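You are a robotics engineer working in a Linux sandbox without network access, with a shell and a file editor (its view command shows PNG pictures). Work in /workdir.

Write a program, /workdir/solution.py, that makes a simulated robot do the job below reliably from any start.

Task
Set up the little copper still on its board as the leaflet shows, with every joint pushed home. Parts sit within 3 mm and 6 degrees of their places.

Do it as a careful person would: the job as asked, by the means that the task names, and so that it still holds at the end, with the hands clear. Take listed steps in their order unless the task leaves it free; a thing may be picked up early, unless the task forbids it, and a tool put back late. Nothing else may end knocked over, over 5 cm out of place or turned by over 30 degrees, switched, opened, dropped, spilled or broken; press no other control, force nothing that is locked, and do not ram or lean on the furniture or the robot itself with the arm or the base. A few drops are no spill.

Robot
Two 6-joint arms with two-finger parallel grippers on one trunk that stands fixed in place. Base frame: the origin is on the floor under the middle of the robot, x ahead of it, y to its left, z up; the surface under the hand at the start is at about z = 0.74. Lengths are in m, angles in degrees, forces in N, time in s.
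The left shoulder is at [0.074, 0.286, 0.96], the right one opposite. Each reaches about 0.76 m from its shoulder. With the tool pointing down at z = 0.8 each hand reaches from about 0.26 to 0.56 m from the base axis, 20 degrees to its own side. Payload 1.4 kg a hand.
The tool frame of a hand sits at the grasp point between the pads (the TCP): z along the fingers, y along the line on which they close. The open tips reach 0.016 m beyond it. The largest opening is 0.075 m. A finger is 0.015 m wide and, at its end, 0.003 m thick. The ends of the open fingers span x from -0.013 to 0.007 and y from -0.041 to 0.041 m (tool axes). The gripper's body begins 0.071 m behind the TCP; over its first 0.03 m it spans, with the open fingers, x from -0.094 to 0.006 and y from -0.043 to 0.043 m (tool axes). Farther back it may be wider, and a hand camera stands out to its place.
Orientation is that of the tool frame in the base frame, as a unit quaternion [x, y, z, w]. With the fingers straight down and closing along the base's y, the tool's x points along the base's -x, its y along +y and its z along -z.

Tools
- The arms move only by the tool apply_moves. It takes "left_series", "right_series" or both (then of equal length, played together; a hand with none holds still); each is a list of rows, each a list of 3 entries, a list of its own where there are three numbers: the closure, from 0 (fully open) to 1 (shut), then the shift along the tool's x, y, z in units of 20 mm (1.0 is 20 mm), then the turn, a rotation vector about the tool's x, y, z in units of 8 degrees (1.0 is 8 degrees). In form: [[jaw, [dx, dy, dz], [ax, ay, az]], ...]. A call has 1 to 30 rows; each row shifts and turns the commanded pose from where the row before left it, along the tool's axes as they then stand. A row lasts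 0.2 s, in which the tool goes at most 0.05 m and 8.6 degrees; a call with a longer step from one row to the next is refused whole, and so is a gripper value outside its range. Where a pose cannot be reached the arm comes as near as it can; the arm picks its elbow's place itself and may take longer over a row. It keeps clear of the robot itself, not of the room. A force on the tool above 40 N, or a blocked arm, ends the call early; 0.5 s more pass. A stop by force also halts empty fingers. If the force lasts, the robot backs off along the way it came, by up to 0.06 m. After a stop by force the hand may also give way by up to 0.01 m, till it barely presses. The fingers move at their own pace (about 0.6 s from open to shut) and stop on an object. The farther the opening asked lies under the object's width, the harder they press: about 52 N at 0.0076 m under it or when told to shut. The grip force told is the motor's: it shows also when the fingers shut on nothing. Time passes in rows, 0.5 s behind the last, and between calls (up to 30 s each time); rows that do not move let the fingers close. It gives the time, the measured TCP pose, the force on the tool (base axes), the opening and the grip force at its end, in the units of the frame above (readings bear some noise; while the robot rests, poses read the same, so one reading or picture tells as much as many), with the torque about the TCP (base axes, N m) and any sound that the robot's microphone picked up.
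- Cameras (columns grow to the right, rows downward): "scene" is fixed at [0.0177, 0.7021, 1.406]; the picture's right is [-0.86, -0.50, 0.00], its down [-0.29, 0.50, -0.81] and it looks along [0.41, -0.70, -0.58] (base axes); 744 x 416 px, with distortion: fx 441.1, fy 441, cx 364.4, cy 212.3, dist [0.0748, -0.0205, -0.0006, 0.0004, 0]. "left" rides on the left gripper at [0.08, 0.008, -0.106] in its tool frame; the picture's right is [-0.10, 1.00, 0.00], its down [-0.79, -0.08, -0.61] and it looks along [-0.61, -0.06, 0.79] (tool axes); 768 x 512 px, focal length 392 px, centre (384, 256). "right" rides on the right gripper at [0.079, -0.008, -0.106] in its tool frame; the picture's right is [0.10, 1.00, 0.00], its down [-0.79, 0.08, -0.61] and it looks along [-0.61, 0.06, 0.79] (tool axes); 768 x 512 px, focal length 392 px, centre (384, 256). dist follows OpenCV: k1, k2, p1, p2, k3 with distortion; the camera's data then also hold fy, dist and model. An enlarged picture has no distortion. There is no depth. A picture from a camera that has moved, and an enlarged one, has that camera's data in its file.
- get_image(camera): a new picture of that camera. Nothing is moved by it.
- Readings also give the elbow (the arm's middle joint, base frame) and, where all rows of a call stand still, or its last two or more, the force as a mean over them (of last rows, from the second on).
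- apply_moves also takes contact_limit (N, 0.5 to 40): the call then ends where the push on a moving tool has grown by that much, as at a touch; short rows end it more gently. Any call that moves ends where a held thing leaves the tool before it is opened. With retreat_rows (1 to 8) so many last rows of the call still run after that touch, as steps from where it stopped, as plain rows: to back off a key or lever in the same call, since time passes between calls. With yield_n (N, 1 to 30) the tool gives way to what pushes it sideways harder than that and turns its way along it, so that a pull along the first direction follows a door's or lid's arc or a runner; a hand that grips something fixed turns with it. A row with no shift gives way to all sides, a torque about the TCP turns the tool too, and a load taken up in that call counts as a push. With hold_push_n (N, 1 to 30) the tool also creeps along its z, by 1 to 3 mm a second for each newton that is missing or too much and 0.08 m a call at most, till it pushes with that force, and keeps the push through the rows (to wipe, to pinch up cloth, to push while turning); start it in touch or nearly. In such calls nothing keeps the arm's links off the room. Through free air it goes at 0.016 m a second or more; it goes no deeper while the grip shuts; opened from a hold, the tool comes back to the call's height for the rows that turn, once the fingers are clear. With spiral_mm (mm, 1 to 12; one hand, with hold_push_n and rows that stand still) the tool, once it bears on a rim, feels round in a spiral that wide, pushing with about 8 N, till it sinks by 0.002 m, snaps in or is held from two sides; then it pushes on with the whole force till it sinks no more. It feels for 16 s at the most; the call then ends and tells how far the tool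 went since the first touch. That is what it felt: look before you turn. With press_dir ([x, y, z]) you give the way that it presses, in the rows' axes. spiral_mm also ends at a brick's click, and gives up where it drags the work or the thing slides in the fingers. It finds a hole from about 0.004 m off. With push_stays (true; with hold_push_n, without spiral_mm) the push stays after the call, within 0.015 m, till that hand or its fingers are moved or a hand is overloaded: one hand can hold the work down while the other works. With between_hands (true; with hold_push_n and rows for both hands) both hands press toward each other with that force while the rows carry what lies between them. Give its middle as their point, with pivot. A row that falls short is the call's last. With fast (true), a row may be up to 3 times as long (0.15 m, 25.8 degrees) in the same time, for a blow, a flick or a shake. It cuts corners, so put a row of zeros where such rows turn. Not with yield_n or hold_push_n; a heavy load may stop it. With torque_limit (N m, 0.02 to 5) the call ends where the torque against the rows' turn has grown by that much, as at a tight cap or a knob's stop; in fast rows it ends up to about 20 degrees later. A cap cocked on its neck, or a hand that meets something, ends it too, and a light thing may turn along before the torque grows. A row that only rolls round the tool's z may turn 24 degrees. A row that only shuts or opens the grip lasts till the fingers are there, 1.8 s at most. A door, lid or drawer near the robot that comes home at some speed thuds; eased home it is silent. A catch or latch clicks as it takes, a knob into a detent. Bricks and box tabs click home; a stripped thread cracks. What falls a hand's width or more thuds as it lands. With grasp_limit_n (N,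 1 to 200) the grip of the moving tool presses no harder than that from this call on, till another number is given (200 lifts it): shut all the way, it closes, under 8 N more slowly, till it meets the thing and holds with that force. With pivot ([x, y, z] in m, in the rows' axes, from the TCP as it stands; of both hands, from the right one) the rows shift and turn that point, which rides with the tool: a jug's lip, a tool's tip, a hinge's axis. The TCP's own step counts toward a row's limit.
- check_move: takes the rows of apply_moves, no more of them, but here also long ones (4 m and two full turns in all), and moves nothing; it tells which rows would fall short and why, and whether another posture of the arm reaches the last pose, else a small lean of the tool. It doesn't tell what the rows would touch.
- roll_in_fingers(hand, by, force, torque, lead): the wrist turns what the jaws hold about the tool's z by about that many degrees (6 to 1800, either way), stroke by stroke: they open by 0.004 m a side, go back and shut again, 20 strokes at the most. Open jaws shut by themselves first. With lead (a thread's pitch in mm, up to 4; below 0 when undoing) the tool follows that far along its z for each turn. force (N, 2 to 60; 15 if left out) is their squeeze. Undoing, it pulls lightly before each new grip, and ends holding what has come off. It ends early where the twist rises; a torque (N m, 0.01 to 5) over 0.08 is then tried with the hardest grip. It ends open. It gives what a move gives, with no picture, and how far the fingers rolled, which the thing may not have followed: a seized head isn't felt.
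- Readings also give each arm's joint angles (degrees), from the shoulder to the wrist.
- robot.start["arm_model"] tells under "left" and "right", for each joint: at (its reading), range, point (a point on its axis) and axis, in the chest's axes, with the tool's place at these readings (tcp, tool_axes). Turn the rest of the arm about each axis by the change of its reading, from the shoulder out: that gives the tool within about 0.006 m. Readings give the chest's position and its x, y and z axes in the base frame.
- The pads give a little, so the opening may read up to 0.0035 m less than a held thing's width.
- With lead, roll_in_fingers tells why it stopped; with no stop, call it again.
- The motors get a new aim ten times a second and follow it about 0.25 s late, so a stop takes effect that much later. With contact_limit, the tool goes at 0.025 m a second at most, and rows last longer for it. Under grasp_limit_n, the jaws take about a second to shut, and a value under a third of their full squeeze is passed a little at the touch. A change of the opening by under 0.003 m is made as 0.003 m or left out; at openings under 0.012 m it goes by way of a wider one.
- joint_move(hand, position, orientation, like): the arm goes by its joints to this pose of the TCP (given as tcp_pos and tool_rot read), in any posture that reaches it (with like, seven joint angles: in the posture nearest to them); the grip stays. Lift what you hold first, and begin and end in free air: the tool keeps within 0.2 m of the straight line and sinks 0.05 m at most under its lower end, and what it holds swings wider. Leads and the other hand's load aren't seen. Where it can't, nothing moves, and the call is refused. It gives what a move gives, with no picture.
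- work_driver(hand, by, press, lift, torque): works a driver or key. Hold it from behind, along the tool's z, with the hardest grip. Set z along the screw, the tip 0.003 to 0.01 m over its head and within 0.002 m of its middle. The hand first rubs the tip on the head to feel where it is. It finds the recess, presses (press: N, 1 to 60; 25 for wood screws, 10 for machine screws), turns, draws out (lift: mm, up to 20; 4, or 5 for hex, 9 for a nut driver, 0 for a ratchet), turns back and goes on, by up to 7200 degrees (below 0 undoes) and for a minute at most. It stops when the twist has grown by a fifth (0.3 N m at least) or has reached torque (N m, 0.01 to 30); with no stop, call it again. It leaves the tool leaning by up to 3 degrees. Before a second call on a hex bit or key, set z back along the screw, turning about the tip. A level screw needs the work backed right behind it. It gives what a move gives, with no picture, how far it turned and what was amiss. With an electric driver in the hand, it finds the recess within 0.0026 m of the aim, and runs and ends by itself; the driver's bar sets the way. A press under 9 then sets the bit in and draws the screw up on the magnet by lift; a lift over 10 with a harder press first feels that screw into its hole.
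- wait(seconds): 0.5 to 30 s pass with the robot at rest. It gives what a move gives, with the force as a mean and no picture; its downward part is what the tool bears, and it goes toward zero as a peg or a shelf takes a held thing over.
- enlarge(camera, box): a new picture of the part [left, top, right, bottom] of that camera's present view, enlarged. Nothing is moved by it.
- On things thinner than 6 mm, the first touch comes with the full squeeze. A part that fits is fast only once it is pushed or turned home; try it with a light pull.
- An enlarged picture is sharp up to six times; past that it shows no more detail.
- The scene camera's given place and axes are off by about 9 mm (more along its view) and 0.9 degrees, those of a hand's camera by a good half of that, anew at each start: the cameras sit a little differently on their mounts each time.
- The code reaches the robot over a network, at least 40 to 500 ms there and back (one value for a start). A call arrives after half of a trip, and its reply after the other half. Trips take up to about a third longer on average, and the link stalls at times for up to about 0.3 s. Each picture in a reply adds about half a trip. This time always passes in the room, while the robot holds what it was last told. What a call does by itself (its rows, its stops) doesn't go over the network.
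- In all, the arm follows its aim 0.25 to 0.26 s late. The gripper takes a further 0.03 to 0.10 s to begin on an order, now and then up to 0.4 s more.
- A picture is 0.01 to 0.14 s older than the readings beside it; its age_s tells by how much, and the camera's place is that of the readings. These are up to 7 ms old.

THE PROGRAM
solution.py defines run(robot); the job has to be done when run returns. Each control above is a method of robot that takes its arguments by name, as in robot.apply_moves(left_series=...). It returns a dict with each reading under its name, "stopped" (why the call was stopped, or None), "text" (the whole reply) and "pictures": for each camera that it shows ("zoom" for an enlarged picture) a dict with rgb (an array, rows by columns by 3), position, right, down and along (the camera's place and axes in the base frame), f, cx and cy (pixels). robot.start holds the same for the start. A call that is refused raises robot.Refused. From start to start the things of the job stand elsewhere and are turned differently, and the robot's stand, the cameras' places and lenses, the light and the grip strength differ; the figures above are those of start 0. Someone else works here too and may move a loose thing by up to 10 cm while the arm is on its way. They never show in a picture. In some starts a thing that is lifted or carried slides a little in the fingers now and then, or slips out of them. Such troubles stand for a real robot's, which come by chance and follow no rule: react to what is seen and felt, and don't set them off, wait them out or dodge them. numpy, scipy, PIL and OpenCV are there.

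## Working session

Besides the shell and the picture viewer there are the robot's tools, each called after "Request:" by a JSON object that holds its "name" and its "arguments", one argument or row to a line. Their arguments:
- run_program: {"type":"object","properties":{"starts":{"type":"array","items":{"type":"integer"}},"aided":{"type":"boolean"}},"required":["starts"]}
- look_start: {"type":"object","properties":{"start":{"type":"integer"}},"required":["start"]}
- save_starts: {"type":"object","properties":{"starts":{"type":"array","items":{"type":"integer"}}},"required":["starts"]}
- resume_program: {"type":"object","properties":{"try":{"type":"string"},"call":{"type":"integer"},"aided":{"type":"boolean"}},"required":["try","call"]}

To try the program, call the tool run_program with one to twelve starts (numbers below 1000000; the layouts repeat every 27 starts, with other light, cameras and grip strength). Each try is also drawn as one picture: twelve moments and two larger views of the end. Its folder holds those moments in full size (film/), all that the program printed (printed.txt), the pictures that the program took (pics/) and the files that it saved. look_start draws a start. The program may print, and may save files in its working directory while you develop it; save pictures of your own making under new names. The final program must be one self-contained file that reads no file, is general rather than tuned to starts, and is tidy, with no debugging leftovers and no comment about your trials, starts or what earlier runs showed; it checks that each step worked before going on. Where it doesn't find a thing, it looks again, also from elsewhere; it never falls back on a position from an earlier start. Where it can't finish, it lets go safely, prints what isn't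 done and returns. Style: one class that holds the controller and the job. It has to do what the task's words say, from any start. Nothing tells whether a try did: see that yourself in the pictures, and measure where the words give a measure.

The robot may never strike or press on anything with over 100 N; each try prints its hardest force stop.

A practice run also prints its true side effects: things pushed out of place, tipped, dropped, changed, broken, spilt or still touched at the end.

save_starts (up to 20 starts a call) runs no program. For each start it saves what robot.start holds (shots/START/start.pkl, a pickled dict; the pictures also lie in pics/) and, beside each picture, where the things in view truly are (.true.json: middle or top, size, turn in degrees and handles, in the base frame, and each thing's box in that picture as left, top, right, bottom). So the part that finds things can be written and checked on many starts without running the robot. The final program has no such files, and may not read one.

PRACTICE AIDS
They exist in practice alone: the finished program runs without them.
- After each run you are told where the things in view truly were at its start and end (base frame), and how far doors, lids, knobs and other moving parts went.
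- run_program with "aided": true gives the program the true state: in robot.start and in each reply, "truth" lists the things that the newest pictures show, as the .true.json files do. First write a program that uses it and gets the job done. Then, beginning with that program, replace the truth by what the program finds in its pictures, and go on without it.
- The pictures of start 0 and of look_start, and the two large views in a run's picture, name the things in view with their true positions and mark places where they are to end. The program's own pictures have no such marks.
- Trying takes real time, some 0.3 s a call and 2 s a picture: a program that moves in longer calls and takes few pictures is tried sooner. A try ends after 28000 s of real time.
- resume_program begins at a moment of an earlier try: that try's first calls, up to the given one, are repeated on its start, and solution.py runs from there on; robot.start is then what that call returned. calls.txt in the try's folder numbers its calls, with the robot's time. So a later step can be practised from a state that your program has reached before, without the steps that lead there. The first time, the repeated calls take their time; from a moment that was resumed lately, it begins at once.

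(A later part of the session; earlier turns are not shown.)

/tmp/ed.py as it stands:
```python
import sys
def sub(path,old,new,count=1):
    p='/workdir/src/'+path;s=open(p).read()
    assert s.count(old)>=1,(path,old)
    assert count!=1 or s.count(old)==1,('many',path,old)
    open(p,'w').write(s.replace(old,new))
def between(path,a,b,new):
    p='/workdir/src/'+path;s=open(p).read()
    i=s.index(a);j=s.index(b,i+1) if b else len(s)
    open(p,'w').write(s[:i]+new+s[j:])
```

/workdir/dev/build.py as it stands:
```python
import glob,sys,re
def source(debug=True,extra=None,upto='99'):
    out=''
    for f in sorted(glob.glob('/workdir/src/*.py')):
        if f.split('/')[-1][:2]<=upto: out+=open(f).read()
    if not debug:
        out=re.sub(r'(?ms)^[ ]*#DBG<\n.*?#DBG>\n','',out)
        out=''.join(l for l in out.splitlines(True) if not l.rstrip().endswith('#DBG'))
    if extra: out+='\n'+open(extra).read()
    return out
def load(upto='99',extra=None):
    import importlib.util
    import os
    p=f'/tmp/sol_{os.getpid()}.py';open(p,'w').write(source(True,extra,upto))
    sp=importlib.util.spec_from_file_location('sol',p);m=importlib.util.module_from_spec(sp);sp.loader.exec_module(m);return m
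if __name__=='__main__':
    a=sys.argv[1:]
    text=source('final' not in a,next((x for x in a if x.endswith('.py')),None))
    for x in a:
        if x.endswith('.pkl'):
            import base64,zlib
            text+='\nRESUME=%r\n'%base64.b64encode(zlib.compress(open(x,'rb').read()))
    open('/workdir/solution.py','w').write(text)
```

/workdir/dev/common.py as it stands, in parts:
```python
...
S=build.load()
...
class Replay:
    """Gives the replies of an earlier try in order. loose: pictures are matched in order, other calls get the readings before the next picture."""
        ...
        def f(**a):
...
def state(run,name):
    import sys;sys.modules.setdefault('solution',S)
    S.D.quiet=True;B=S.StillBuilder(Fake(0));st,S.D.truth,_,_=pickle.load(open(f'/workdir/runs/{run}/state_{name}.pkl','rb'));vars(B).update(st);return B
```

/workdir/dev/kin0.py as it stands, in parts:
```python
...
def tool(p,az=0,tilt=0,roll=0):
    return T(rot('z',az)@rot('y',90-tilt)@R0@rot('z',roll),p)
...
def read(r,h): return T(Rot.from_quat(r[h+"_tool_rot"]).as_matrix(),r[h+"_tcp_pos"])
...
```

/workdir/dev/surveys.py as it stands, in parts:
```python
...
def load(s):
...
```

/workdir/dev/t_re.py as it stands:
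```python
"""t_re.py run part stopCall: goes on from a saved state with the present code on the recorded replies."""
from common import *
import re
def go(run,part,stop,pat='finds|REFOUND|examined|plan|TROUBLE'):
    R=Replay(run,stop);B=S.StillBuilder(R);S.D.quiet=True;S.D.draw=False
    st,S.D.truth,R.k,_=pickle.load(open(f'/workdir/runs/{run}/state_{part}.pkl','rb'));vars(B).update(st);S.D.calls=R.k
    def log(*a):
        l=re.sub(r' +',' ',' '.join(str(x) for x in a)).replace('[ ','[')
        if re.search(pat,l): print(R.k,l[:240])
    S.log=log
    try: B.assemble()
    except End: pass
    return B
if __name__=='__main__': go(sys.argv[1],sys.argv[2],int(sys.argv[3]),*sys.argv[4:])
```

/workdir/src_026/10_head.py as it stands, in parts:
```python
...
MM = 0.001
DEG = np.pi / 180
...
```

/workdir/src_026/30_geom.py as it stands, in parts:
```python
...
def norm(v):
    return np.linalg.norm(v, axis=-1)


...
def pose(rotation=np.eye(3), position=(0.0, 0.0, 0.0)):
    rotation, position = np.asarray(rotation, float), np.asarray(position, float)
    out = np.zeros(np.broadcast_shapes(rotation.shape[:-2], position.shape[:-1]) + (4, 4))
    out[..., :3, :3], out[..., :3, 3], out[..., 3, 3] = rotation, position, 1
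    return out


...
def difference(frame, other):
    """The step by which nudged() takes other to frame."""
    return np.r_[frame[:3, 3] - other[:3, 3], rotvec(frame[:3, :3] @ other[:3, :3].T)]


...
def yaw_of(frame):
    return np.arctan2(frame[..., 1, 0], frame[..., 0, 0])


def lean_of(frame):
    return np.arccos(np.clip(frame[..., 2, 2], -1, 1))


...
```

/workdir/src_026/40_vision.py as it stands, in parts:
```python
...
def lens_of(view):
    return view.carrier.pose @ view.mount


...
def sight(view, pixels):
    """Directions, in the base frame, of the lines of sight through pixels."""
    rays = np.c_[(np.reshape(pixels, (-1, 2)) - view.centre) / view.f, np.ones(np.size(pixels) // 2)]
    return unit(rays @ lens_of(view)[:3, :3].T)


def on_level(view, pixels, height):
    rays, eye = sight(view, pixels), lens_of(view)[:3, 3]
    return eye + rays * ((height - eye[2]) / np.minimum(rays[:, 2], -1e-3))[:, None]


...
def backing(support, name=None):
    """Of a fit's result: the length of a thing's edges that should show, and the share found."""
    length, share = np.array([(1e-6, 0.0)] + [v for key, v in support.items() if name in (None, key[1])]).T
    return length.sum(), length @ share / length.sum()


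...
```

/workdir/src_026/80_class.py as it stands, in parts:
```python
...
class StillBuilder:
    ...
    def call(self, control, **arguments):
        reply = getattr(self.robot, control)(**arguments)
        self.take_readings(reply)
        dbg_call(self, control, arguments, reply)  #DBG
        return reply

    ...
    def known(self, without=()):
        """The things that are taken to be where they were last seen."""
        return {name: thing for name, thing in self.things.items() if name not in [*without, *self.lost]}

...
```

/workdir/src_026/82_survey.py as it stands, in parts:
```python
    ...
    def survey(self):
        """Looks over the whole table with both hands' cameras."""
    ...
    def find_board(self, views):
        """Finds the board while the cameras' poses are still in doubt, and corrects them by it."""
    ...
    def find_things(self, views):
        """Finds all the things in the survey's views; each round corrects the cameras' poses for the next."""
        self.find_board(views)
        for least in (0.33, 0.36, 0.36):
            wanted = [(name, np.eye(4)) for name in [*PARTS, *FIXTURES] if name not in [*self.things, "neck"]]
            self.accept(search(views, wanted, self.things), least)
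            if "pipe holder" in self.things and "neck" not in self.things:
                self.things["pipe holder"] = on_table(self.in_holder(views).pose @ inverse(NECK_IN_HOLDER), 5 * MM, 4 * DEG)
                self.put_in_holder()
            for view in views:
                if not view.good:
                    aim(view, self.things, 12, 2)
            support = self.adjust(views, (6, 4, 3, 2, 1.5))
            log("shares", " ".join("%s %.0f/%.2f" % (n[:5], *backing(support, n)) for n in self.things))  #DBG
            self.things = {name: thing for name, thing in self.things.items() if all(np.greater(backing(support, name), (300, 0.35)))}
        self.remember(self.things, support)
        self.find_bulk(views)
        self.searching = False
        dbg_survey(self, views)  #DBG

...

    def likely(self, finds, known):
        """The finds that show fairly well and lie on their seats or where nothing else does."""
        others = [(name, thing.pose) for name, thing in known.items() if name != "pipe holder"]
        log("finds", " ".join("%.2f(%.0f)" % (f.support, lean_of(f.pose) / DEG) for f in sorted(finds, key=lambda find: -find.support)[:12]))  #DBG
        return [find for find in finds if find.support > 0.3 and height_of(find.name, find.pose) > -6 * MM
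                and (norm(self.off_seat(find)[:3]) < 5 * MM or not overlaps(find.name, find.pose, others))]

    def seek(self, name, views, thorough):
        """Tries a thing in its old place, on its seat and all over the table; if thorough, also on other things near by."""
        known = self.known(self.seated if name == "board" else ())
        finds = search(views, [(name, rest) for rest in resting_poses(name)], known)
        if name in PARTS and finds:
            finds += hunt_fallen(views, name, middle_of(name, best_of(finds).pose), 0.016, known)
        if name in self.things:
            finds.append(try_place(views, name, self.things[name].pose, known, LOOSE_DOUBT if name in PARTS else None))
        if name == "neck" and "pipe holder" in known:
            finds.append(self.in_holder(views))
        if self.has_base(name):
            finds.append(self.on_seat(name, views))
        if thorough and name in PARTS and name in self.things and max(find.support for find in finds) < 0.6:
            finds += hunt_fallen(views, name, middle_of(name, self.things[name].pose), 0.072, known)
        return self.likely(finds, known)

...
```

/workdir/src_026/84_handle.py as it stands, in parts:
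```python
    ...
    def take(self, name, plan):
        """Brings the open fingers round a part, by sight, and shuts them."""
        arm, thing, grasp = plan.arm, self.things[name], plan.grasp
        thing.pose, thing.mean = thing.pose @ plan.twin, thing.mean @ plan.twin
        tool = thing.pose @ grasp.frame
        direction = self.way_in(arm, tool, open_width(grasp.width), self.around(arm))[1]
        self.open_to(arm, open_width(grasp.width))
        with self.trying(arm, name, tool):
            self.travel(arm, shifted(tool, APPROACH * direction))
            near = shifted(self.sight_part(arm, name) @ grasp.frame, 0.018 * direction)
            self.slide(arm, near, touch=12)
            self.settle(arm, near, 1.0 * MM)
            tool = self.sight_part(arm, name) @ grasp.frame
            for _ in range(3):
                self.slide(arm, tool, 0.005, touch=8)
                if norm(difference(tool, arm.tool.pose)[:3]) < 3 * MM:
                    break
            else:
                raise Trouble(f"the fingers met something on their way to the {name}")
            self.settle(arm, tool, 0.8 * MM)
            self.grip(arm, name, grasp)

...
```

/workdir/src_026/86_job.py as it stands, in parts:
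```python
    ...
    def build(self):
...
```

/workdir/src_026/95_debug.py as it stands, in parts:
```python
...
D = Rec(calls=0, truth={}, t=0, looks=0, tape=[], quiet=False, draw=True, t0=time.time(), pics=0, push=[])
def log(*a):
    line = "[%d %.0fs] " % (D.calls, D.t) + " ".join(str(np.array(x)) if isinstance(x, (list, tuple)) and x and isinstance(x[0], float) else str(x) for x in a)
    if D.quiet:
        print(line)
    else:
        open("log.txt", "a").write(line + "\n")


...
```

View /tmp/a.jpg

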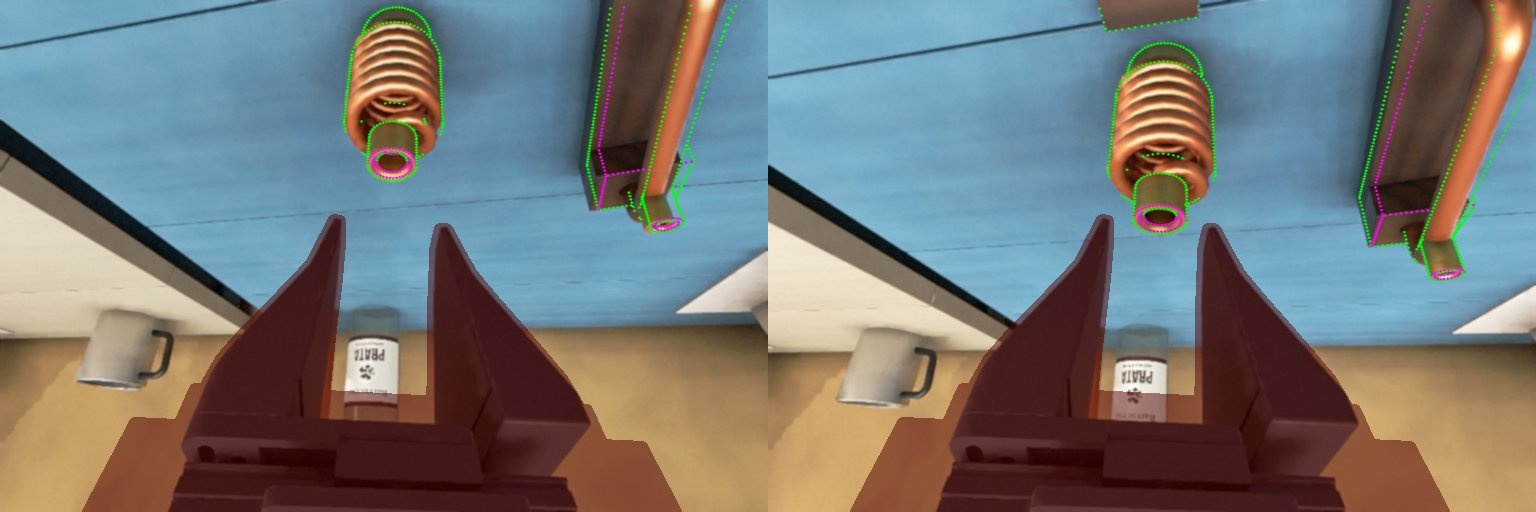

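```bash
cd /workdir/dev; python3 - <<'E'
from common import *
for p in S.PARTS:
    B=state('027_start42',p)
    print(p,*['%s %s %.1f'%(n[:5],B.things[n].pose[:2,3]*1000,S.yaw_of(B.things[n].pose)/S.DEG) for n in ('board','pipe holder','block') if n in B.things], B.things['worm'].pose[:2,3]*1000)
E
cat ../src/40_vision.py
```

```text
cup board [477.45  30.85] -89.7 pipe  [ 465.81 -254.  ] -171.0 block [ 383.92 -376.79] 0.4 [ 437.82 -378.26]
burner board [477.01  30.81] -89.8 pipe  [ 465.15 -250.67] -170.5 block [ 383.96 -377.74] 0.4 [ 439.52 -378.29]
stand board [476.72  30.77] -89.6 pipe  [ 465.72 -250.06] -170.3 block [ 383.96 -377.74] 0.4 [ 439.52 -378.29]
furnace board [476.92  30.78] -89.7 pipe  [ 464.87 -250.69] -170.8 block [ 384.35 -378.18] 0.4 [ 439.72 -378.5 ]
tub board [477.23  30.81] -89.7 pipe  [ 465.2  -249.85] -170.3 block [ 384.35 -378.18] 0.4 [ 439.28 -378.5 ]
boiler board [477.18  30.57] -89.8 pipe  [ 465.77 -250.71] -170.9 block [ 383.85 -378.07] 0.5 [ 438.89 -379.07]
worm board [477.21  30.83] -89.8 pipe  [ 465.77 -249.9 ] -170.7 block [ 383.85 -378.07] 0.5 [ 438.77 -378.86]
sieve board [476.89  31.62] -89.9 pipe  [ 465.63 -249.86] -170.7 block [ 384.24 -377.  ] 0.3 [476.93 -34.94]
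dome board [477.29  32.34] -89.5 pipe  [ 494.76 -244.75] 9.3 block [ 383.06 -373.42] 0.5 [477.05 -34.37]
neck board [476.96  31.91] -89.7 pipe  [ 494.88 -245.56] 9.3 block [ 383.06 -373.42] 0.5 [477.16 -34.49]
thermometer board [476.99  32.74] -89.8 pipe  [ 497.69 -245.44] 9.1 block [ 383.12 -374.03] 0.3 [477.56 -33.79]


# ---------------------------------------------------------------- pictures

def spread(shift, lean, height=None, yaw=None):
    return np.diag(np.square([shift, shift, height or shift, lean, lean, yaw or lean]))


def body(frame, prior=None, parent=None):
    """A pose that a fit may change. mean is where it is expected and prior the covariance of that,
    both in the frame of the parent body if there is one. Without a prior it is fixed."""
    mean = frame.copy() if parent is None else inverse(parent.pose) @ frame
    return Rec(pose=frame.copy(), mean=mean, prior=prior, parent=parent, cov=prior)


def altered(record, **changes):
    return Rec(**{**vars(record), **changes})


def camera_pose(picture):
    axes = np.column_stack([picture["right"], picture["down"], picture["along"]])
    return pose(Rotation.from_matrix(axes).as_matrix(), picture["position"])


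def make_view(picture, carrier, mount=np.eye(4)):
    """A picture made ready for fitting; its camera sits at mount on the body carrier."""
    rgb = np.asarray(picture["rgb"])
    image = cv2.GaussianBlur(rgb.astype(np.float32), (0, 0), 0.7)
    red, green, blue = cv2.split(cv2.GaussianBlur(image, (0, 0), 0.6))
    bluish = np.minimum((blue - red) / (blue + red + 30), 1.6 * (green - red) / (green + red + 30))
    table = bluish > 0.15
    usual, bright = (np.median(bluish[table]), np.median(blue[table])) if table.mean() > 0.02 else (0.3, 130.0)
    table = np.clip((bluish / usual - 0.25) / 0.3, 0, 1) * np.clip((blue / bright - 0.25) / 0.15, 0, 1)
    return Rec(image=np.uint16(image * 256), table=table.astype(np.float32), size=np.array(rgb.shape[1::-1]), f=picture["f"],
               centre=np.array([picture["cx"], picture["cy"]]) - 0.5, carrier=carrier, mount=mount,
               hidden=np.zeros(rgb.shape[:2], np.uint8), screens=[], slack=None)


def lens_of(view):
    return view.carrier.pose @ view.mount


def project(view, points):
    local = apply(inverse(lens_of(view)), points)
    return view.centre + view.f * local[..., :2] / np.maximum(local[..., 2:], 1e-4), local[..., 2]


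def sight(view, pixels):
    """Directions, in the base frame, of the lines of sight through pixels."""
    rays = np.c_[(np.reshape(pixels, (-1, 2)) - view.centre) / view.f, np.ones(np.size(pixels) // 2)]
    return unit(rays @ lens_of(view)[:3, :3].T)


def on_level(view, pixels, height):
    rays, eye = sight(view, pixels), lens_of(view)[:3, 3]
    return eye + rays * ((height - eye[2]) / np.minimum(rays[:, 2], -1e-3))[:, None]


def in_picture(view, pixels, depth, border=3):
    inside = (depth > 0.02) & (pixels >= border).all(-1) & (pixels < view.size - border - 1).all(-1)
    at = np.clip(pixels, 0, view.size - 1).astype(int)
    return inside & (view.hidden[at[..., 1], at[..., 0]] == 0)


def cover(view, mask, points, radius=0.0):
    """Paints into the mask the convex outline of points, or of balls of that radius round them."""
    local = apply(inverse(lens_of(view)), points)
    if radius:
        local = (local[:, None] + radius * BALL).reshape(-1, 3)
    if len(local := local[local[:, 2] > 0.01]):
        pixels = view.centre + view.f * local[:, :2] / local[:, 2:]
        cv2.fillConvexPoly(mask, cv2.convexHull(np.int32(np.clip(pixels, -9000, 9000))), 1)


def visible_edges(view, name, frame, others=()):
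    """The model edges of a thing that the view shows; others are (name, pose, margin) that may hide them."""
    shape, eye = shape_of(name), lens_of(view)[:3, 3]
    points, normals, lengths, trust, rim = outline_of(shape, apply(inverse(frame), eye[None])[0])
    world = apply(frame, points)
    keep = np.flatnonzero((lengths > 0) & in_picture(view, *project(view, world)))
    start = world[keep] + 0.3 * MM * rim[keep, None] * (normals[keep] @ frame[:3, :3].T)
    for other, place, margin in [(name, frame, -0.25 * MM), *others, *view.screens]:
        other = shape_of(other)
        middle = apply(place, other.middle[None])[0]
        if len(keep) and (norm(np.cross(middle - eye, unit(start - eye))) < other.radius + margin).any():
            free = ~blocked(other, place, start, eye, margin)
            keep, start = keep[free], start[free]
    return Rec(name=name, index=keep, points=points[keep], normals=normals[keep], lengths=lengths[keep],
               trust=trust[keep], rim=rim[keep])


def edges_in_view(view, edges, frame):
    """Pixels, normals in the picture and lengths in pixels of model edges."""
    world = apply(frame, edges.points)
    pixels, depth = project(view, world)
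    normal = unit((edges.normals @ frame[:3, :3].T @ lens_of(view)[:3, :3])[:, :2])
    return pixels, normal, edges.lengths * view.f / np.maximum(depth, 0.02)


def pick(image, pixels):
    flat = pixels.reshape(len(pixels), -1, 2).astype(np.float32)
    out = cv2.remap(image, flat, None, cv2.INTER_LINEAR, borderMode=cv2.BORDER_REPLICATE)
    return out.reshape(pixels.shape[:-1] + image.shape[2:])


def find_edges(view, pixels, normal, rim, reach):
    """Looks across each model edge for the picture's edge: its offset in pixels and how clear it is."""
    half = int(np.ceil(2.5 * reach)) + 3
    across = np.arange(-half, half + 1.0)
    tangent = normal[:, ::-1] * (1, -1)
    grid = (pixels[:, None, None] + across[:, None, None] * normal[:, None, None]
            + np.array([-2.0, 0.0, 2.0])[:, None] * tangent[:, None, None])
    strip = pick(view.image, grid) / np.float32(256)
    line = strip.mean(2)
    step = norm(line[:, 2:] - line[:, :-2])
    askew = norm(strip[:, 1:-1, 2] - strip[:, 1:-1, 0]) / 2
    floor = 4 + 0.045 * norm(line[:, 1:-1])
    clear = np.clip(step ** 2 - 3 * askew ** 2, 0, None) / (step ** 2 + floor ** 2)
    table = pick(view.table, grid[:, :, 1])
    inner, outer = table[:, :-4], table[:, 4:]
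    clear = clear[:, 1:-1] * np.where(rim[:, None], (1 - 0.85 * inner) * (1 + 0.7 * np.clip(outer - inner, 0, 1)), 1 - 0.7 * inner * outer)
    left, middle, right = step[:, :-2], step[:, 1:-1], step[:, 2:]
    offset = across[2:-2] + np.clip(0.5 * (left - right) / np.minimum(left - 2 * middle + right, -1e-6), -0.5, 0.5)
    merit = clear * ((middle >= left) & (middle > right)) * np.exp(-0.5 * (offset / reach) ** 2)
    best = (merit * (middle / (middle.max(1, keepdims=True) + 1e-6)) ** 0.3).argmax(1)
    rows = np.arange(len(best))
    return offset[rows, best], np.minimum(clear[rows, best], 1.3) * (merit[rows, best] > 0)


def grain_of(view, blur):
    """The direction of the picture's edges at doubled angle, and its table share, both blurred."""
    image = view.image / np.float32(256)
    gx, gy = (cv2.Sobel(image, cv2.CV_32F, *order) / 4 for order in ((1, 0), (0, 1)))
    xx, yy, xy = dot(gx, gx), dot(gy, gy), dot(gx, gy)
    scale = (xx + yy + (6 + 0.06 * np.sqrt(dot(image, image))) ** 2) / max(1.0, blur / 1.3)
    return Rec(blur=blur, image=cv2.GaussianBlur(np.dstack([(xx - yy) / scale, 2 * xy / scale, view.table]), (0, 0), blur))


def match_scores(view, grain, pixels, normal, weight, rim):
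    """How well model edges lie on the picture's edges, for each of several placings of them."""
    here, normal = pick(grain.image, pixels), np.broadcast_to(normal, pixels.shape)
    nx, ny = normal[..., 0], normal[..., 1]
    score = here[..., 0] * (nx * nx - ny * ny) + here[..., 1] * 2 * nx * ny
    if rim.any():
        inner, outer = (pick(grain.image, pixels[:, rim] + side * (1.5 + grain.blur) * normal[:, rim])[..., 2] for side in (-1, 1))
        score[:, rim] += 0.5 * outer * (1 - inner) - 0.5 * inner
    return (score * in_picture(view, pixels, 1.0, 0)) @ weight / (weight.sum() + 1e-9)


def shift_scores(view, name, frames, shifts):
    """The same for a thing at each of the frames, moved by each in its row of shifts."""
    grain, scores = grain_of(view, 2), np.zeros(shifts.shape[:2])
    bare = altered(view, hidden=0 * view.hidden, screens=[])
    for frame, row, score in zip(frames, shifts, scores):
        middle = shifted(frame, row.mean(0))
        edges = visible_edges(bare, name, middle)
        if len(edges.index) >= 10:
            some = slice(None, None, max(1, len(edges.index) // 120))
            pixels, _ = project(view, apply(frame, edges.points[some]) + row[:, None])
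            normal = edges_in_view(view, edges, middle)[1]
            score[:] = match_scores(view, grain, pixels, normal[some], (edges.lengths * edges.trust)[some], edges.rim[some])
    return scores


def best_shift(view, pixels, normal, weight, rim, reach, blur):
    """The shift within reach (pixels) that lays model edges best on the picture's."""
    every = max(1, len(pixels) // 350)
    pixels, *edges = (a[::every] for a in (pixels, normal, weight, rim))
    best = np.zeros(2)
    for blur in sorted({blur, min(blur, 2), 1}, reverse=True):
        span = np.arange(-int(reach / blur + 1), int(reach / blur + 1) + 1) * float(blur)
        shifts = np.stack(np.meshgrid(span, span), -1).reshape(-1, 2)
        shifts = shifts[norm(shifts) <= reach + blur]
        scores = match_scores(view, grain_of(view, blur), pixels + best + shifts[:, None], *edges)
        best, reach = best + shifts[(scores - 0.03 * (norm(shifts) / (reach + blur)) ** 2).argmax()], 1.5 * blur
    return best


def edge_rows(view, edges, frame, reach):
    """One equation for each edge found: its slope in the base frame, its offset and its weight."""
    pixels, normal, length = edges_in_view(view, edges, frame)
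    offset, clear = find_edges(view, pixels, normal, edges.rim, reach)
    world = apply(frame, edges.points)
    depth = np.maximum(project(view, world)[1], 0.02)
    slope = np.c_[normal * view.f, -dot(normal, pixels - view.centre)] / depth[:, None] @ lens_of(view)[:3, :3].T
    noise = np.hypot(0.35, 0.12 * MM * view.f / depth)
    share = np.minimum(length / 6, 1) * edges.trust
    return Rec(world=world, slope=slope, offset=offset, noise=noise, share=share, clear=clear,
               weight=share * clear / noise ** 2 / 6)


def in_sight(view, name, frame):
    """Whether a thing may reach into the picture."""
    shape = shape_of(name)
    pixel, depth = project(view, apply(frame, shape.middle[None]))
    reach = 1.5 * view.f * shape.radius / max(depth[0] - shape.radius, 0.01)
    return depth[0] > -shape.radius and (pixel > -reach).all() and (pixel < view.size + reach).all()


def prior_rows(free, slot):
    """The normal equations of what is expected of the free bodies."""
    matrix, vector = np.zeros((6 * len(free),) * 2), np.zeros(6 * len(free))
    for b in free:
        slope, expected, axes = np.zeros((6, 6 * len(free))), b.mean, np.eye(6)
        slope[:, slot[id(b)]] = np.eye(6)
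        if b.parent is not None:
            expected, axes = b.parent.pose @ b.mean, np.kron(np.eye(2), b.parent.pose[:3, :3])
            if id(b.parent) in slot:
                slope[:, slot[id(b.parent)]] = -carried(b.pose[:3, 3] - b.parent.pose[:3, 3])
        weighted = slope.T @ axes @ np.linalg.inv(b.prior) @ axes.T
        matrix += weighted @ slope
        vector += weighted @ difference(expected, b.pose)
    return matrix, vector


def fit(views, things, reaches, others=None):
    """Moves the free bodies of views and things till the model edges lie on the pictures' edges.

    things and others map names to bodies; the others only hide. The edges are sought within each of reaches
    (pixels) in turn. Gives, for each view's number and name, the length (pixels) of edge that should show
    and the share of it that was found in its place.
    """
    bodies = {id(b): b for b in [view.carrier for view in views] + list(things.values())}
    free = [b for b in bodies.values() if b.prior is not None]
    slot = {id(b): slice(6 * i, 6 * i + 6) for i, b in enumerate(free)}
    shown, support = {}, {}
    for count, reach in enumerate(reaches):
        rows = []
        for k, view in enumerate(views):
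            if count in (0, len(reaches) // 2):
                near = {n: b for n, b in {**(others or {}), **things}.items() if in_sight(view, n, b.pose)}
                for name in [n for n in near if n in things]:
                    screens = [(n, b.pose, 0.2 * MM) for n, b in near.items() if n != name]
                    shown[k, name] = visible_edges(view, name, things[name].pose, screens)
            for name, thing in things.items():
                if (k, name) in shown and len(shown[k, name].index) > 3:
                    row = edge_rows(view, shown[k, name], thing.pose, reach)
                    row.key, row.columns, parts = (k, name), [], [np.zeros((len(row.offset), 0))]
                    for b, sign in ((thing, 1), (view.carrier, -1)):
                        if id(b) in slot:
                            row.columns += range(slot[id(b)].start, slot[id(b)].stop)
                            parts.append(sign * np.c_[row.slope, np.cross(row.world - b.pose[:3, 3], row.slope)])
                    row.jacobian = np.hstack(parts)
                    rows.append(row)
        expected, step = prior_rows(free, slot), np.zeros(6 * len(free))
        for _ in range(3):
            matrix, vector = (a.copy() for a in expected)
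            for row in rows:
                miss = (row.offset - row.jacobian @ step[row.columns]) / np.maximum(0.6 * reach, 1.3 * row.noise)
                weighted = row.jacobian.T * (row.weight / (1 + miss ** 2) ** 2)
                matrix[np.ix_(row.columns, row.columns)] += weighted @ row.jacobian
                vector[row.columns] += weighted @ row.offset
            step = np.linalg.solve(matrix, vector)
        for b in free:
            b.pose = nudged(b.pose, step[slot[id(b)]])
    cov = np.linalg.inv(matrix)
    for b in free:
        b.cov = cov[slot[id(b)], slot[id(b)]]
        if id(b.parent) in slot:
            link = np.zeros((6, len(cov)))
            link[:, slot[id(b)]], link[:, slot[id(b.parent)]] = np.eye(6), -carried(b.pose[:3, 3] - b.parent.pose[:3, 3])
            axes = np.kron(np.eye(2), b.parent.pose[:3, :3])
            b.cov = axes.T @ link @ cov @ link.T @ axes
    for row in rows:
        hit = (abs(row.offset - row.jacobian @ step[row.columns]) < 0.4 + 1.5 * row.noise) * np.minimum(row.clear * 2, 1)
        support[row.key] = (6 * row.share.sum(), row.share @ hit / row.share.sum())
    return support


def backing(support, name=None):
    """Of a fit's result: the length of a thing's edges that should show, and the share found."""
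    length, share = np.array([(1e-6, 0.0)] + [v for key, v in support.items() if name in (None, key[1])]).T
    return length.sum(), length @ share / length.sum()


def aim(view, things, reach, blur):
    """Turns the view's camera so that the things, all together, fall best on the picture's edges."""
    parts = []
    for name, thing in things.items():
        if in_sight(view, name, thing.pose):
            edges = visible_edges(view, name, thing.pose)
            parts.append((*edges_in_view(view, edges, thing.pose), edges.trust, edges.rim))
    if sum(len(part[0]) for part in parts) > 10:
        pixels, normal, length, trust, rim = (np.concatenate(a) for a in zip(*parts))
        shift = best_shift(view, pixels, normal, length * trust, rim, reach, blur)
        lens, middle = lens_of(view), pixels.mean(0)
        lens[:3, :3] = swing(sight(view, middle + shift)[0], sight(view, middle)[0]) @ lens[:3, :3]
        view.carrier.pose = lens @ inverse(view.mount)
```

```bash
cd /workdir/dev; cat t_survey.py; grep -n "on_level\|def sight(\|sight(" ../src/*.py | grep -v "in_sight\|sighting\|sight_part"; for r in 020 021 027; do grep -h "shares" ../runs/${r}_*/log.txt | awk 'NR%3==1' | python3 -c "
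import sys,re
for l in sys.stdin:
    print(' '.join('%s %s'%(n,s) for n,s in re.findall(r'([a-z]+) +\d+/([\d.]+)',l) if float(s)<0.62),end=' | ')
print()"; done
```

```text
from common import *
def one(run):
    S.D.quiet=True;S.D.draw=False;S.log=lambda *a:None;S.D.truth={}
    B=S.StillBuilder(Replay(run,loose=True))
    B.follow=lambda arm,q:B.call('wait');B.park=lambda arm:B.call('wait')
    views=B.survey();t=time.time();B.find_things(views)
    err={n:np.hypot(*(S.middle_of(n,B.things[n].pose)[:2]-S.D.truth[n]['centre'][:2]))*1000 for n in B.things if n in S.D.truth}
    print(run,'%.0fs'%(time.time()-t),'missing',[n for n in [*S.PARTS,*S.FIXTURES] if n not in B.known()],'worst',max(err,key=err.get,default=None),round(max(err.values(),default=0),1),[(n,(f[:2,3]*1000).round().tolist()) for n,f in B.bulk],flush=True)
for r in sys.argv[1:]: one(r)
../src/40_vision.py:48:def sight(view, pixels):
../src/40_vision.py:54:def on_level(view, pixels, height):
../src/40_vision.py:55:    rays, eye = sight(view, pixels), lens_of(view)[:3, 3]
../src/40_vision.py:287:        lens[:3, :3] = swing(sight(view, middle + shift)[0], sight(view, middle)[0]) @ lens[:3, :3]
therm 0.58 neck 0.60 | neck 0.61 |  | neck 0.61 |  | neck 0.61 | neck 0.55 |  |  | cup 0.60 | 
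neck 0.61 | therm 0.56 | therm 0.61 neck 0.59 |  |  |  | cup 0.60 |  | neck 0.53 | therm 0.61 neck 0.57 | 
 |  | sieve 0.38 neck 0.58 |  | therm 0.53 neck 0.61 |  | neck 0.60 |  | therm 0.59 | cup 0.42 neck 0.56 | 
```

```bash
cd /workdir/dev; grep -E "shares|missing" ../runs/027_start22/log.txt | grep -oE "(sieve [0-9]+/[0-9.]+|missing.*)" | tr '\n' ' '; echo
python3 - <<'E'
from ed import *
sub('40_vision.py','''def on_level(view, pixels, height):
    rays, eye = sight(view, pixels), lens_of(view)[:3, 3]
    return eye + rays * ((height - eye[2]) / np.minimum(rays[:, 2], -1e-3))[:, None]


''','')
sub('82_survey.py','''"""Finds all the things in the survey's views; each round corrects the cameras' poses for the next."""
        self.find_board(views)
        for least in (0.33, 0.36, 0.36):''','''"""Finds all the things in the survey's views; each round corrects the cameras' poses and seeks the doubtful anew."""
        self.find_board(views)
        for least, sure in ((0.33, 0.5), (0.36, 0.45), (0.36, 0.35)):''')
sub('82_survey.py','''            self.things = {name: thing for name, thing in self.things.items() if all(np.greater(backing(support, name), (300, 0.35)))}
''','''            self.things = {name: thing for name, thing in self.things.items()
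                           if name == "board" or all(np.greater(backing(support, name), (300, sure)))}
''')
sub('82_survey.py','''        others = [(name, thing.pose) for name, thing in known.items() if name != "pipe holder"]
        log("finds", " ".join("%.2f(%.0f)" % (f.support, lean_of(f.pose) / DEG) for f in sorted(finds, key=lambda find: -find.support)[:12]))  #DBG
''','''        others = [(name, thing.pose) for name, thing in known.items() if name != "pipe holder"]
        log("finds", " ".join("%.2f(%.0f)" % (f.support, lean_of(f.pose) / DEG) for f in sorted(finds, key=lambda find: -find.support)[:12]))  #DBG
''')
E
cat > t_sv2.py <<'E'
from common import *
import re
def one(run):
    S.D.quiet=True;S.D.draw=False;L=[];S.log=lambda *a:L.append(' '.join(map(str,a)));S.D.truth={}
    B=S.StillBuilder(Replay(run,loose=True))
    B.follow=lambda arm,q:B.call('wait');B.park=lambda arm:B.call('wait')
    B.find_things(B.survey())
    print(run,[ ' '.join('%s %s'%(n,s) for n,s in re.findall(r'([a-z]+) +\d+/([\d.]+)',l) if float(s)<0.6) for l in L if l.startswith('shares')],[l[:90] for l in L if l.startswith('finds')][1:],'missing',[n for n in [*S.PARTS,*S.FIXTURES] if n not in B.known()],flush=True)
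for r in sys.argv[1:]: one(r)
E
(python3 t_sv2.py 027_start42 & python3 t_sv2.py 027_start22; wait)
```

```text
sieve 2116/0.38 sieve 2119/0.74 sieve 2112/0.74 missing [] lost set() 
027_start42 ['cup 0.42 neck 0.56', 'neck 0.56', 'neck 0.56'] ['finds worm 0.67(0) cup 0.49(0) cup 0.40(0) worm 0.16(0) cup 0.11(0) worm 0.10(0) worm 0.07', 'finds '] missing []
027_start22 ['sieve 0.38 neck 0.58', '', ''] ['finds therm 0.64(0) sieve 0.51(0) therm 0.30(0) therm 0.21(0) therm 0.17(0) sieve 0.15(0) ', 'finds '] missing []
```

```bash
cd /workdir/dev; python3 - <<'E'
from ed import *
s=open('../src/82_survey.py').read()
print(s.count('known = self.known(self.seated if name == "board" else ())'))
s=s.replace('known = self.known(self.seated if name == "board" else ())','known = self.beside(name)')
s=s.replace('''    def likely(self, finds, known):''','''    def beside(self, name):
        """The known things, but for those that a thing carries and takes along."""
        return self.known({"board": self.seated, "pipe holder": ["neck"]}.get(name, ()))

    def likely(self, finds, known):''')
open('../src/82_survey.py','w').write(s)
E
cd ..; for a in "20 thermometer" "25 worm" "26 worm" "26 sieve" "38 thermometer"; do set -- $a; echo "== $a"; W=190 dev/l.sh 027_start$1 $2 "plan|TROUBLE|gripped|stopped|surprise" | awk '/gripped/{print;exit}{print}' | head -12; done
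```

```text
2
== 20 thermometer
[749 1155s] plan thermometer right seat cost 0.76 grasp [0. 0. 18.5] w 30 pad [-3. 0. 9.] tilt 25 q [-13. 65. 52. 36. 91. 3.] -> [47. 19. 82. 53. 92. 4.] goal [0.35 0.01 0.96] lean 0
[753 1169s] right surprise [-0.05 0.1 0.68] [-0. -0.05 -0. ] F [0.3 -0.3 0.6] w 46.4
[758 1175s] right surprise [-0.05 0.12 -0.21] [0.02 0. 0. ] F [-1.1 -0.3 -0.9] w 46.4
[761 1179s] TROUBLE advance the fingers met something on their way to the thermometer
[763 1183s] plan thermometer right seat cost 0.97 grasp [0. 0. 18.5] w 30 pad [-3. 0. 9.] tilt 30 q [-16. 65. 53. 36. 71. -37.] -> [47. 15. 89. 45. 92. 4.] goal [0.35 0.01 0.96] lean 0
[767 1189s] right surprise [-0.62 0.11 0.07] [-0.19 0.12 0.09] F [-2.1 1.2 -0.5] w 46.4
[769 1191s] right surprise [0.29 -0.73 -0.32] [0.09 0.06 -0.03] F [-1.4 0.5 0.7] w 46.4
[775 1200s] gripped thermometer width 28.4 of 30.0 [0.25 -0.11 0.06 2.53 -0.43 -2.27]
== 25 worm
[500 993s] plan worm right seat cost 1.09 grasp [0. 0. 75.] w 21 pad [-3. 0. 12.] tilt 20 q [-1. 50. 66. 42. 89. 0.] -> [28. 4. 115. 40. 91. 2.] goal [0.35 -0.14 0.83] lean 0
[505 1014s] right surprise [-0.23 1.03 0.44] [0.05 -0.01 -0.09] F [-4. -0.1 -0.4] w 37.1
[511 1023s] right surprise [0.08 -0.04 -0.55] [-0.08 0.03 -0.05] F [-0.4 0.8 -0.3] w 37.1
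[514 1030s] TROUBLE advance the fingers met something on their way to the worm
[516 1034s] plan worm right seat cost 1.28 grasp [0. 0. 75.] w 21 pad [-3. 0. 12.] tilt 20 q [-3. 53. 60. 50. 76. -40.] -> [28. 4. 115. 39. 90. 2.] goal [0.35 -0.14 0.83] lean 0
[519 1042s] right surprise [-0.01 -0.07 -0.24] [-0.22 -0. -0.03] F [5.1 0.1 0.1] w 37.1
[522 1047s] right surprise [-0.33 0.51 -0.43] [-0.09 -0.04 -0.01] F [4.8 0.4 -0.7] w 37.1
[529 1059s] gripped worm width 20.3 of 21.0 [-0.82 0.52 -0.43 -1.03 7.53 3.68]
== 26 worm
[545 828s] plan worm right seat cost 1.06 grasp [0. 0. 75.] w 21 pad [-3. 0. 12.] tilt 15 q [-23. 52. 64. 49. 89. -0.] -> [30. 21. 94. 49. 91. 7.] goal [0.4 -0.1 0.83] lean 0
[549 844s] right surprise [-0.11 0.09 0.31] [0.05 0.14 0. ] F [-1. 0.4 -0.3] w 37.1
[554 850s] right surprise [-0.05 -0.07 -0.16] [0.06 0.05 -0. ] F [1.2 -0.7 -0.5] w 37.1
[557 854s] TROUBLE advance the fingers met something on their way to the worm
[559 858s] plan worm right seat cost 1.23 grasp [0. 0. 75.] w 21 pad [-3. 0. 12.] tilt 15 q [-22. 53. 60. 54. 99. 39.] -> [30. 20. 94. 49. 91. 7.] goal [0.39 -0.1 0.83] lean 0
[562 864s] right surprise [0. -0.07 0.14] [0.13 -0.01 0. ] F [-1.3 0. 0. ] w 37.1
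[567 870s] right surprise [0.04 0.04 -0.14] [0.04 -0. 0. ] F [2.3 -0.2 -0.3] w 37.1
[573 878s] gripped worm width 20.3 of 21.0 [-0.07 -0.31 0.21 5.68 0.84 1.18]
== 26 sieve
[622 937s] plan sieve left seat cost 0.50 grasp [0. 0. 25.] w 14 pad [-3. 0. 6.] tilt 5 q [-36. 37. 104. 32. 90. 4.] -> [39. 41. 68. 65. 89. -4.] goal [0.39 0.03 0.86] lean 0
[626 952s] left surprise [-0.25 0.1 0.24] [-0.03 0.15 -0.01] F [0.2 -0.6 1.3] w 30.0
[631 958s] left surprise [-0.28 -0.72 0.01] [0.02 0.09 -0.1 ] F [1. 0.7 0. ] w 30.0
[634 962s] TROUBLE advance the fingers met something on their way to the sieve
[636 966s] plan sieve left seat cost 0.62 grasp [0. 0. 25.] w 14 pad [-3. 0. 6.] tilt 5 q [-33. 36. 106. 33. 86. -43.] -> [40. 41. 68. 65. 89. -4.] goal [0.39 0.03 0.86] lean 0
[639 972s] left surprise [0.01 0.52 0.22] [0.16 0.06 0.04] F [-3.2 -0.9 0.1] w 30.0
[642 975s] left surprise [-0.1 0.25 0.3 ] [0.15 0.07 0.01] F [0.8 0.5 0. ] w 30.0
[646 982s] gripped sieve width 12.9 of 14.0 [0.7 -0.4 0.11 -4.22 -3.04 1.99]
== 38 thermometer
[683 1052s] plan thermometer left seat cost 0.91 grasp [0. 0. 18.5] w 30 pad [-3. 0. 9.] tilt 50 q [72. 70. 56. 3. 91. 1.] -> [50. 10. 105. 13. 85. -5.] goal [0.35 -0.08 0.96] lean 0
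[688 1070s] left surprise [-1.25 0.58 -0.77] [0.11 0.03 -0.18] F [-1.4 4.5 -0.5] w 46.1
[693 1076s] left surprise [-0.1 0.45 -1.03] [0.19 0.06 0.05] F [-0.1 0.3 0.1] w 46.1
[696 1081s] TROUBLE advance the fingers met something on their way to the thermometer
[698 1084s] plan thermometer right seat cost 1.38 grasp [0. 0. 18.5] w 30 pad [-3. 0. 6.] tilt 30 q [-10. 44. 110. 55. 89. 1.] -> [18. 19. 90. 71. 60. 84.] goal [0.35 -0.08 0.96] lean 1
[703 1106s] right surprise [0.93 -0.02 0.02] [-0.01 -0.17 0.22] F [-1.8 0.4 1.3] w 46.1
[706 1109s] right surprise [0.03 -0.04 -0.12] [-0.04 -0. 0.01] F [-1.3 0.8 1. ] w 46.1
[709 1114s] gripped thermometer width 28.4 of 30.0 [-0.14 -0.35 0.22 -2.24 -1.66 0.4 ]
```

```bash
cd /workdir/dev; python3 - <<'E'
import pickle,numpy as np
np.set_printoptions(precision=1,suppress=True)
for run,h,a in (('20','right',761),('25','right',514),('26','right',557),('26','left',634),('38','left',696)):
    t,_,_=pickle.load(open(f'../runs/027_start{run}/tape.pkl','rb'))
    print(run,[ (np.array(r[h+'_tcp_pos'])*1000).round(1).tolist()+[round(float(np.linalg.norm(r[h+'_contact_force'])),1)] for c,k,r in t[a-4:a]])
    print('   ',[l for l in t[a-1][2]['text'].splitlines() if 'command' in l or 'short' in l][:2])
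E
python3 - <<'E'
from ed import *
sub('84_handle.py','''                if norm(difference(tool, arm.tool.pose)[:3]) < 3 * MM:
                    break
            else:''','''                if norm(difference(tool, arm.tool.pose)[:3]) < 3 * MM:
                    break
                arm.command = arm.reading
            else:''')
E
python3 - <<'E'
from t_re import *
orig=S.StillBuilder.slide
def slide(self,arm,tool,*a,**k):
    r=orig(self,arm,tool,*a,**k)
    if k.get('touch')==8: print('   miss',S.difference(tool,arm.tool.pose)[:3]*1000,r)
    return r
S.StillBuilder.slide=slide
go('027_start20','thermometer',761,'TROUBLE');go('027_start26','sieve',634,'TROUBLE')
E
```

```text
   miss [-0.51  0.05 -3.51] None
   miss [-0.51  0.05 -3.51] None
   miss [-0.51  0.06 -3.49] None
761 TROUBLE advance the fingers met something on their way to the thermometer
   miss [-0.9  -0.38 -3.13] None
   miss [-0.9  -0.38 -3.13] None
   miss [-0.9  -0.38 -3.13] None
634 TROUBLE advance the fingers met something on their way to the sieveTraceback (most recent call last):
  File "<stdin>", line 5, in <module>
KeyError: 'right_tcp_pos'
```

```bash
cd /workdir/dev; cat > lint.py <<'E'
import ast,re,collections,build
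src=build.source(False);tree=ast.parse(src)
words=collections.Counter(re.findall(r'[A-Za-z_]\w*',src))
for n in ast.walk(tree):
    if isinstance(n,(ast.FunctionDef,ast.ClassDef)) and words[n.name]<2: print('unused def',n.name)
    if isinstance(n,ast.FunctionDef):
        loads={x.id for x in ast.walk(n) if isinstance(x,ast.Name) and isinstance(x.ctx,ast.Load)}
        for x in ast.walk(n):
            if isinstance(x,ast.Name) and isinstance(x.ctx,ast.Store) and x.id not in loads and x.id!='_': print('unused var',n.name,x.id)
        for a in n.args.args:
            if a.arg not in loads and a.arg!='self': print('unused arg',n.name,a.arg)
for n in tree.body:
    if isinstance(n,ast.Assign):
        for x in ast.walk(n):
            if isinstance(x,ast.Name) and isinstance(x.ctx,ast.Store) and words[x.id]<2: print('unused const',x.id)
stores={x.attr for x in ast.walk(tree) if isinstance(x,ast.Attribute) and isinstance(x.ctx,ast.Store)}|{k.arg for c in ast.walk(tree) if isinstance(c,ast.Call) and getattr(c.func,'id','')=='Rec' for k in c.keywords}
loads={x.attr for x in ast.walk(tree) if isinstance(x,ast.Attribute) and isinstance(x.ctx,ast.Load)}
print('unread attrs',stores-loads)
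# optional arguments never passed
defs={n.name:n for n in ast.walk(tree) if isinstance(n,ast.FunctionDef)}
for name,n in defs.items():
    args=[a.arg for a in n.args.args if a.arg!='self'];k=len(args)-len(n.args.defaults)
    calls=[c for c in ast.walk(tree) if isinstance(c,ast.Call) and (getattr(c.func,'id',None)==name or getattr(c.func,'attr',None)==name)]
    for i,a in list(enumerate(args))[k:]:
        if not any(len(c.args)>i or any(w.arg in(a,None) for w in c.keywords) or any(isinstance(x,ast.Starred) for x in c.args) for c in calls): print('default never overridden',name,a)
print('dbg',re.findall(r'.*\b(?:dbg\w*|log|DBG|truth|pickle|open)\(.*',src))
L=src.splitlines();print(len(L),'lines; >130:',sum(len(l)>130 for l in L),'>120:',sum(len(l)>120 for l in L),'max',max(map(len,L)))
E
python3 lint.py; python3 -c "import pyflakes" 2>&1 | tail -1; python3 - <<'E'
import build,re
for l in build.source(False).splitlines():
    if '#' in l and '---' not in l: print(l.strip()[:170])
E
```

```text
unused def yaw_of
unused def lean_of
unused def __init__
unread attrs {None}
default never overridden search middle
default never overridden search reach
default never overridden search count
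dbg []
2502 lines; >130: 7 >120: 60 max 139
ModuleNotFoundError: No module named 'pyflakes'
# Shapes, in mm, with the origin under the middle of the foot. A lathe is (centre, outline as
# radius and height, rounding of its edges); a box is (low corner, high corner, rounding).
# A finger, in the tool's axes with its pad at y = 0: cross-sections as (z, x back, x front, y inner, y outer).
# Where on the pads a grasp's middle may lie, and the cost of that: the nearer to the tips, the sooner it slides out.
# Poses from which the left hand surveys the table, mirrored for the right: x, y, z, heading, tilt.
```

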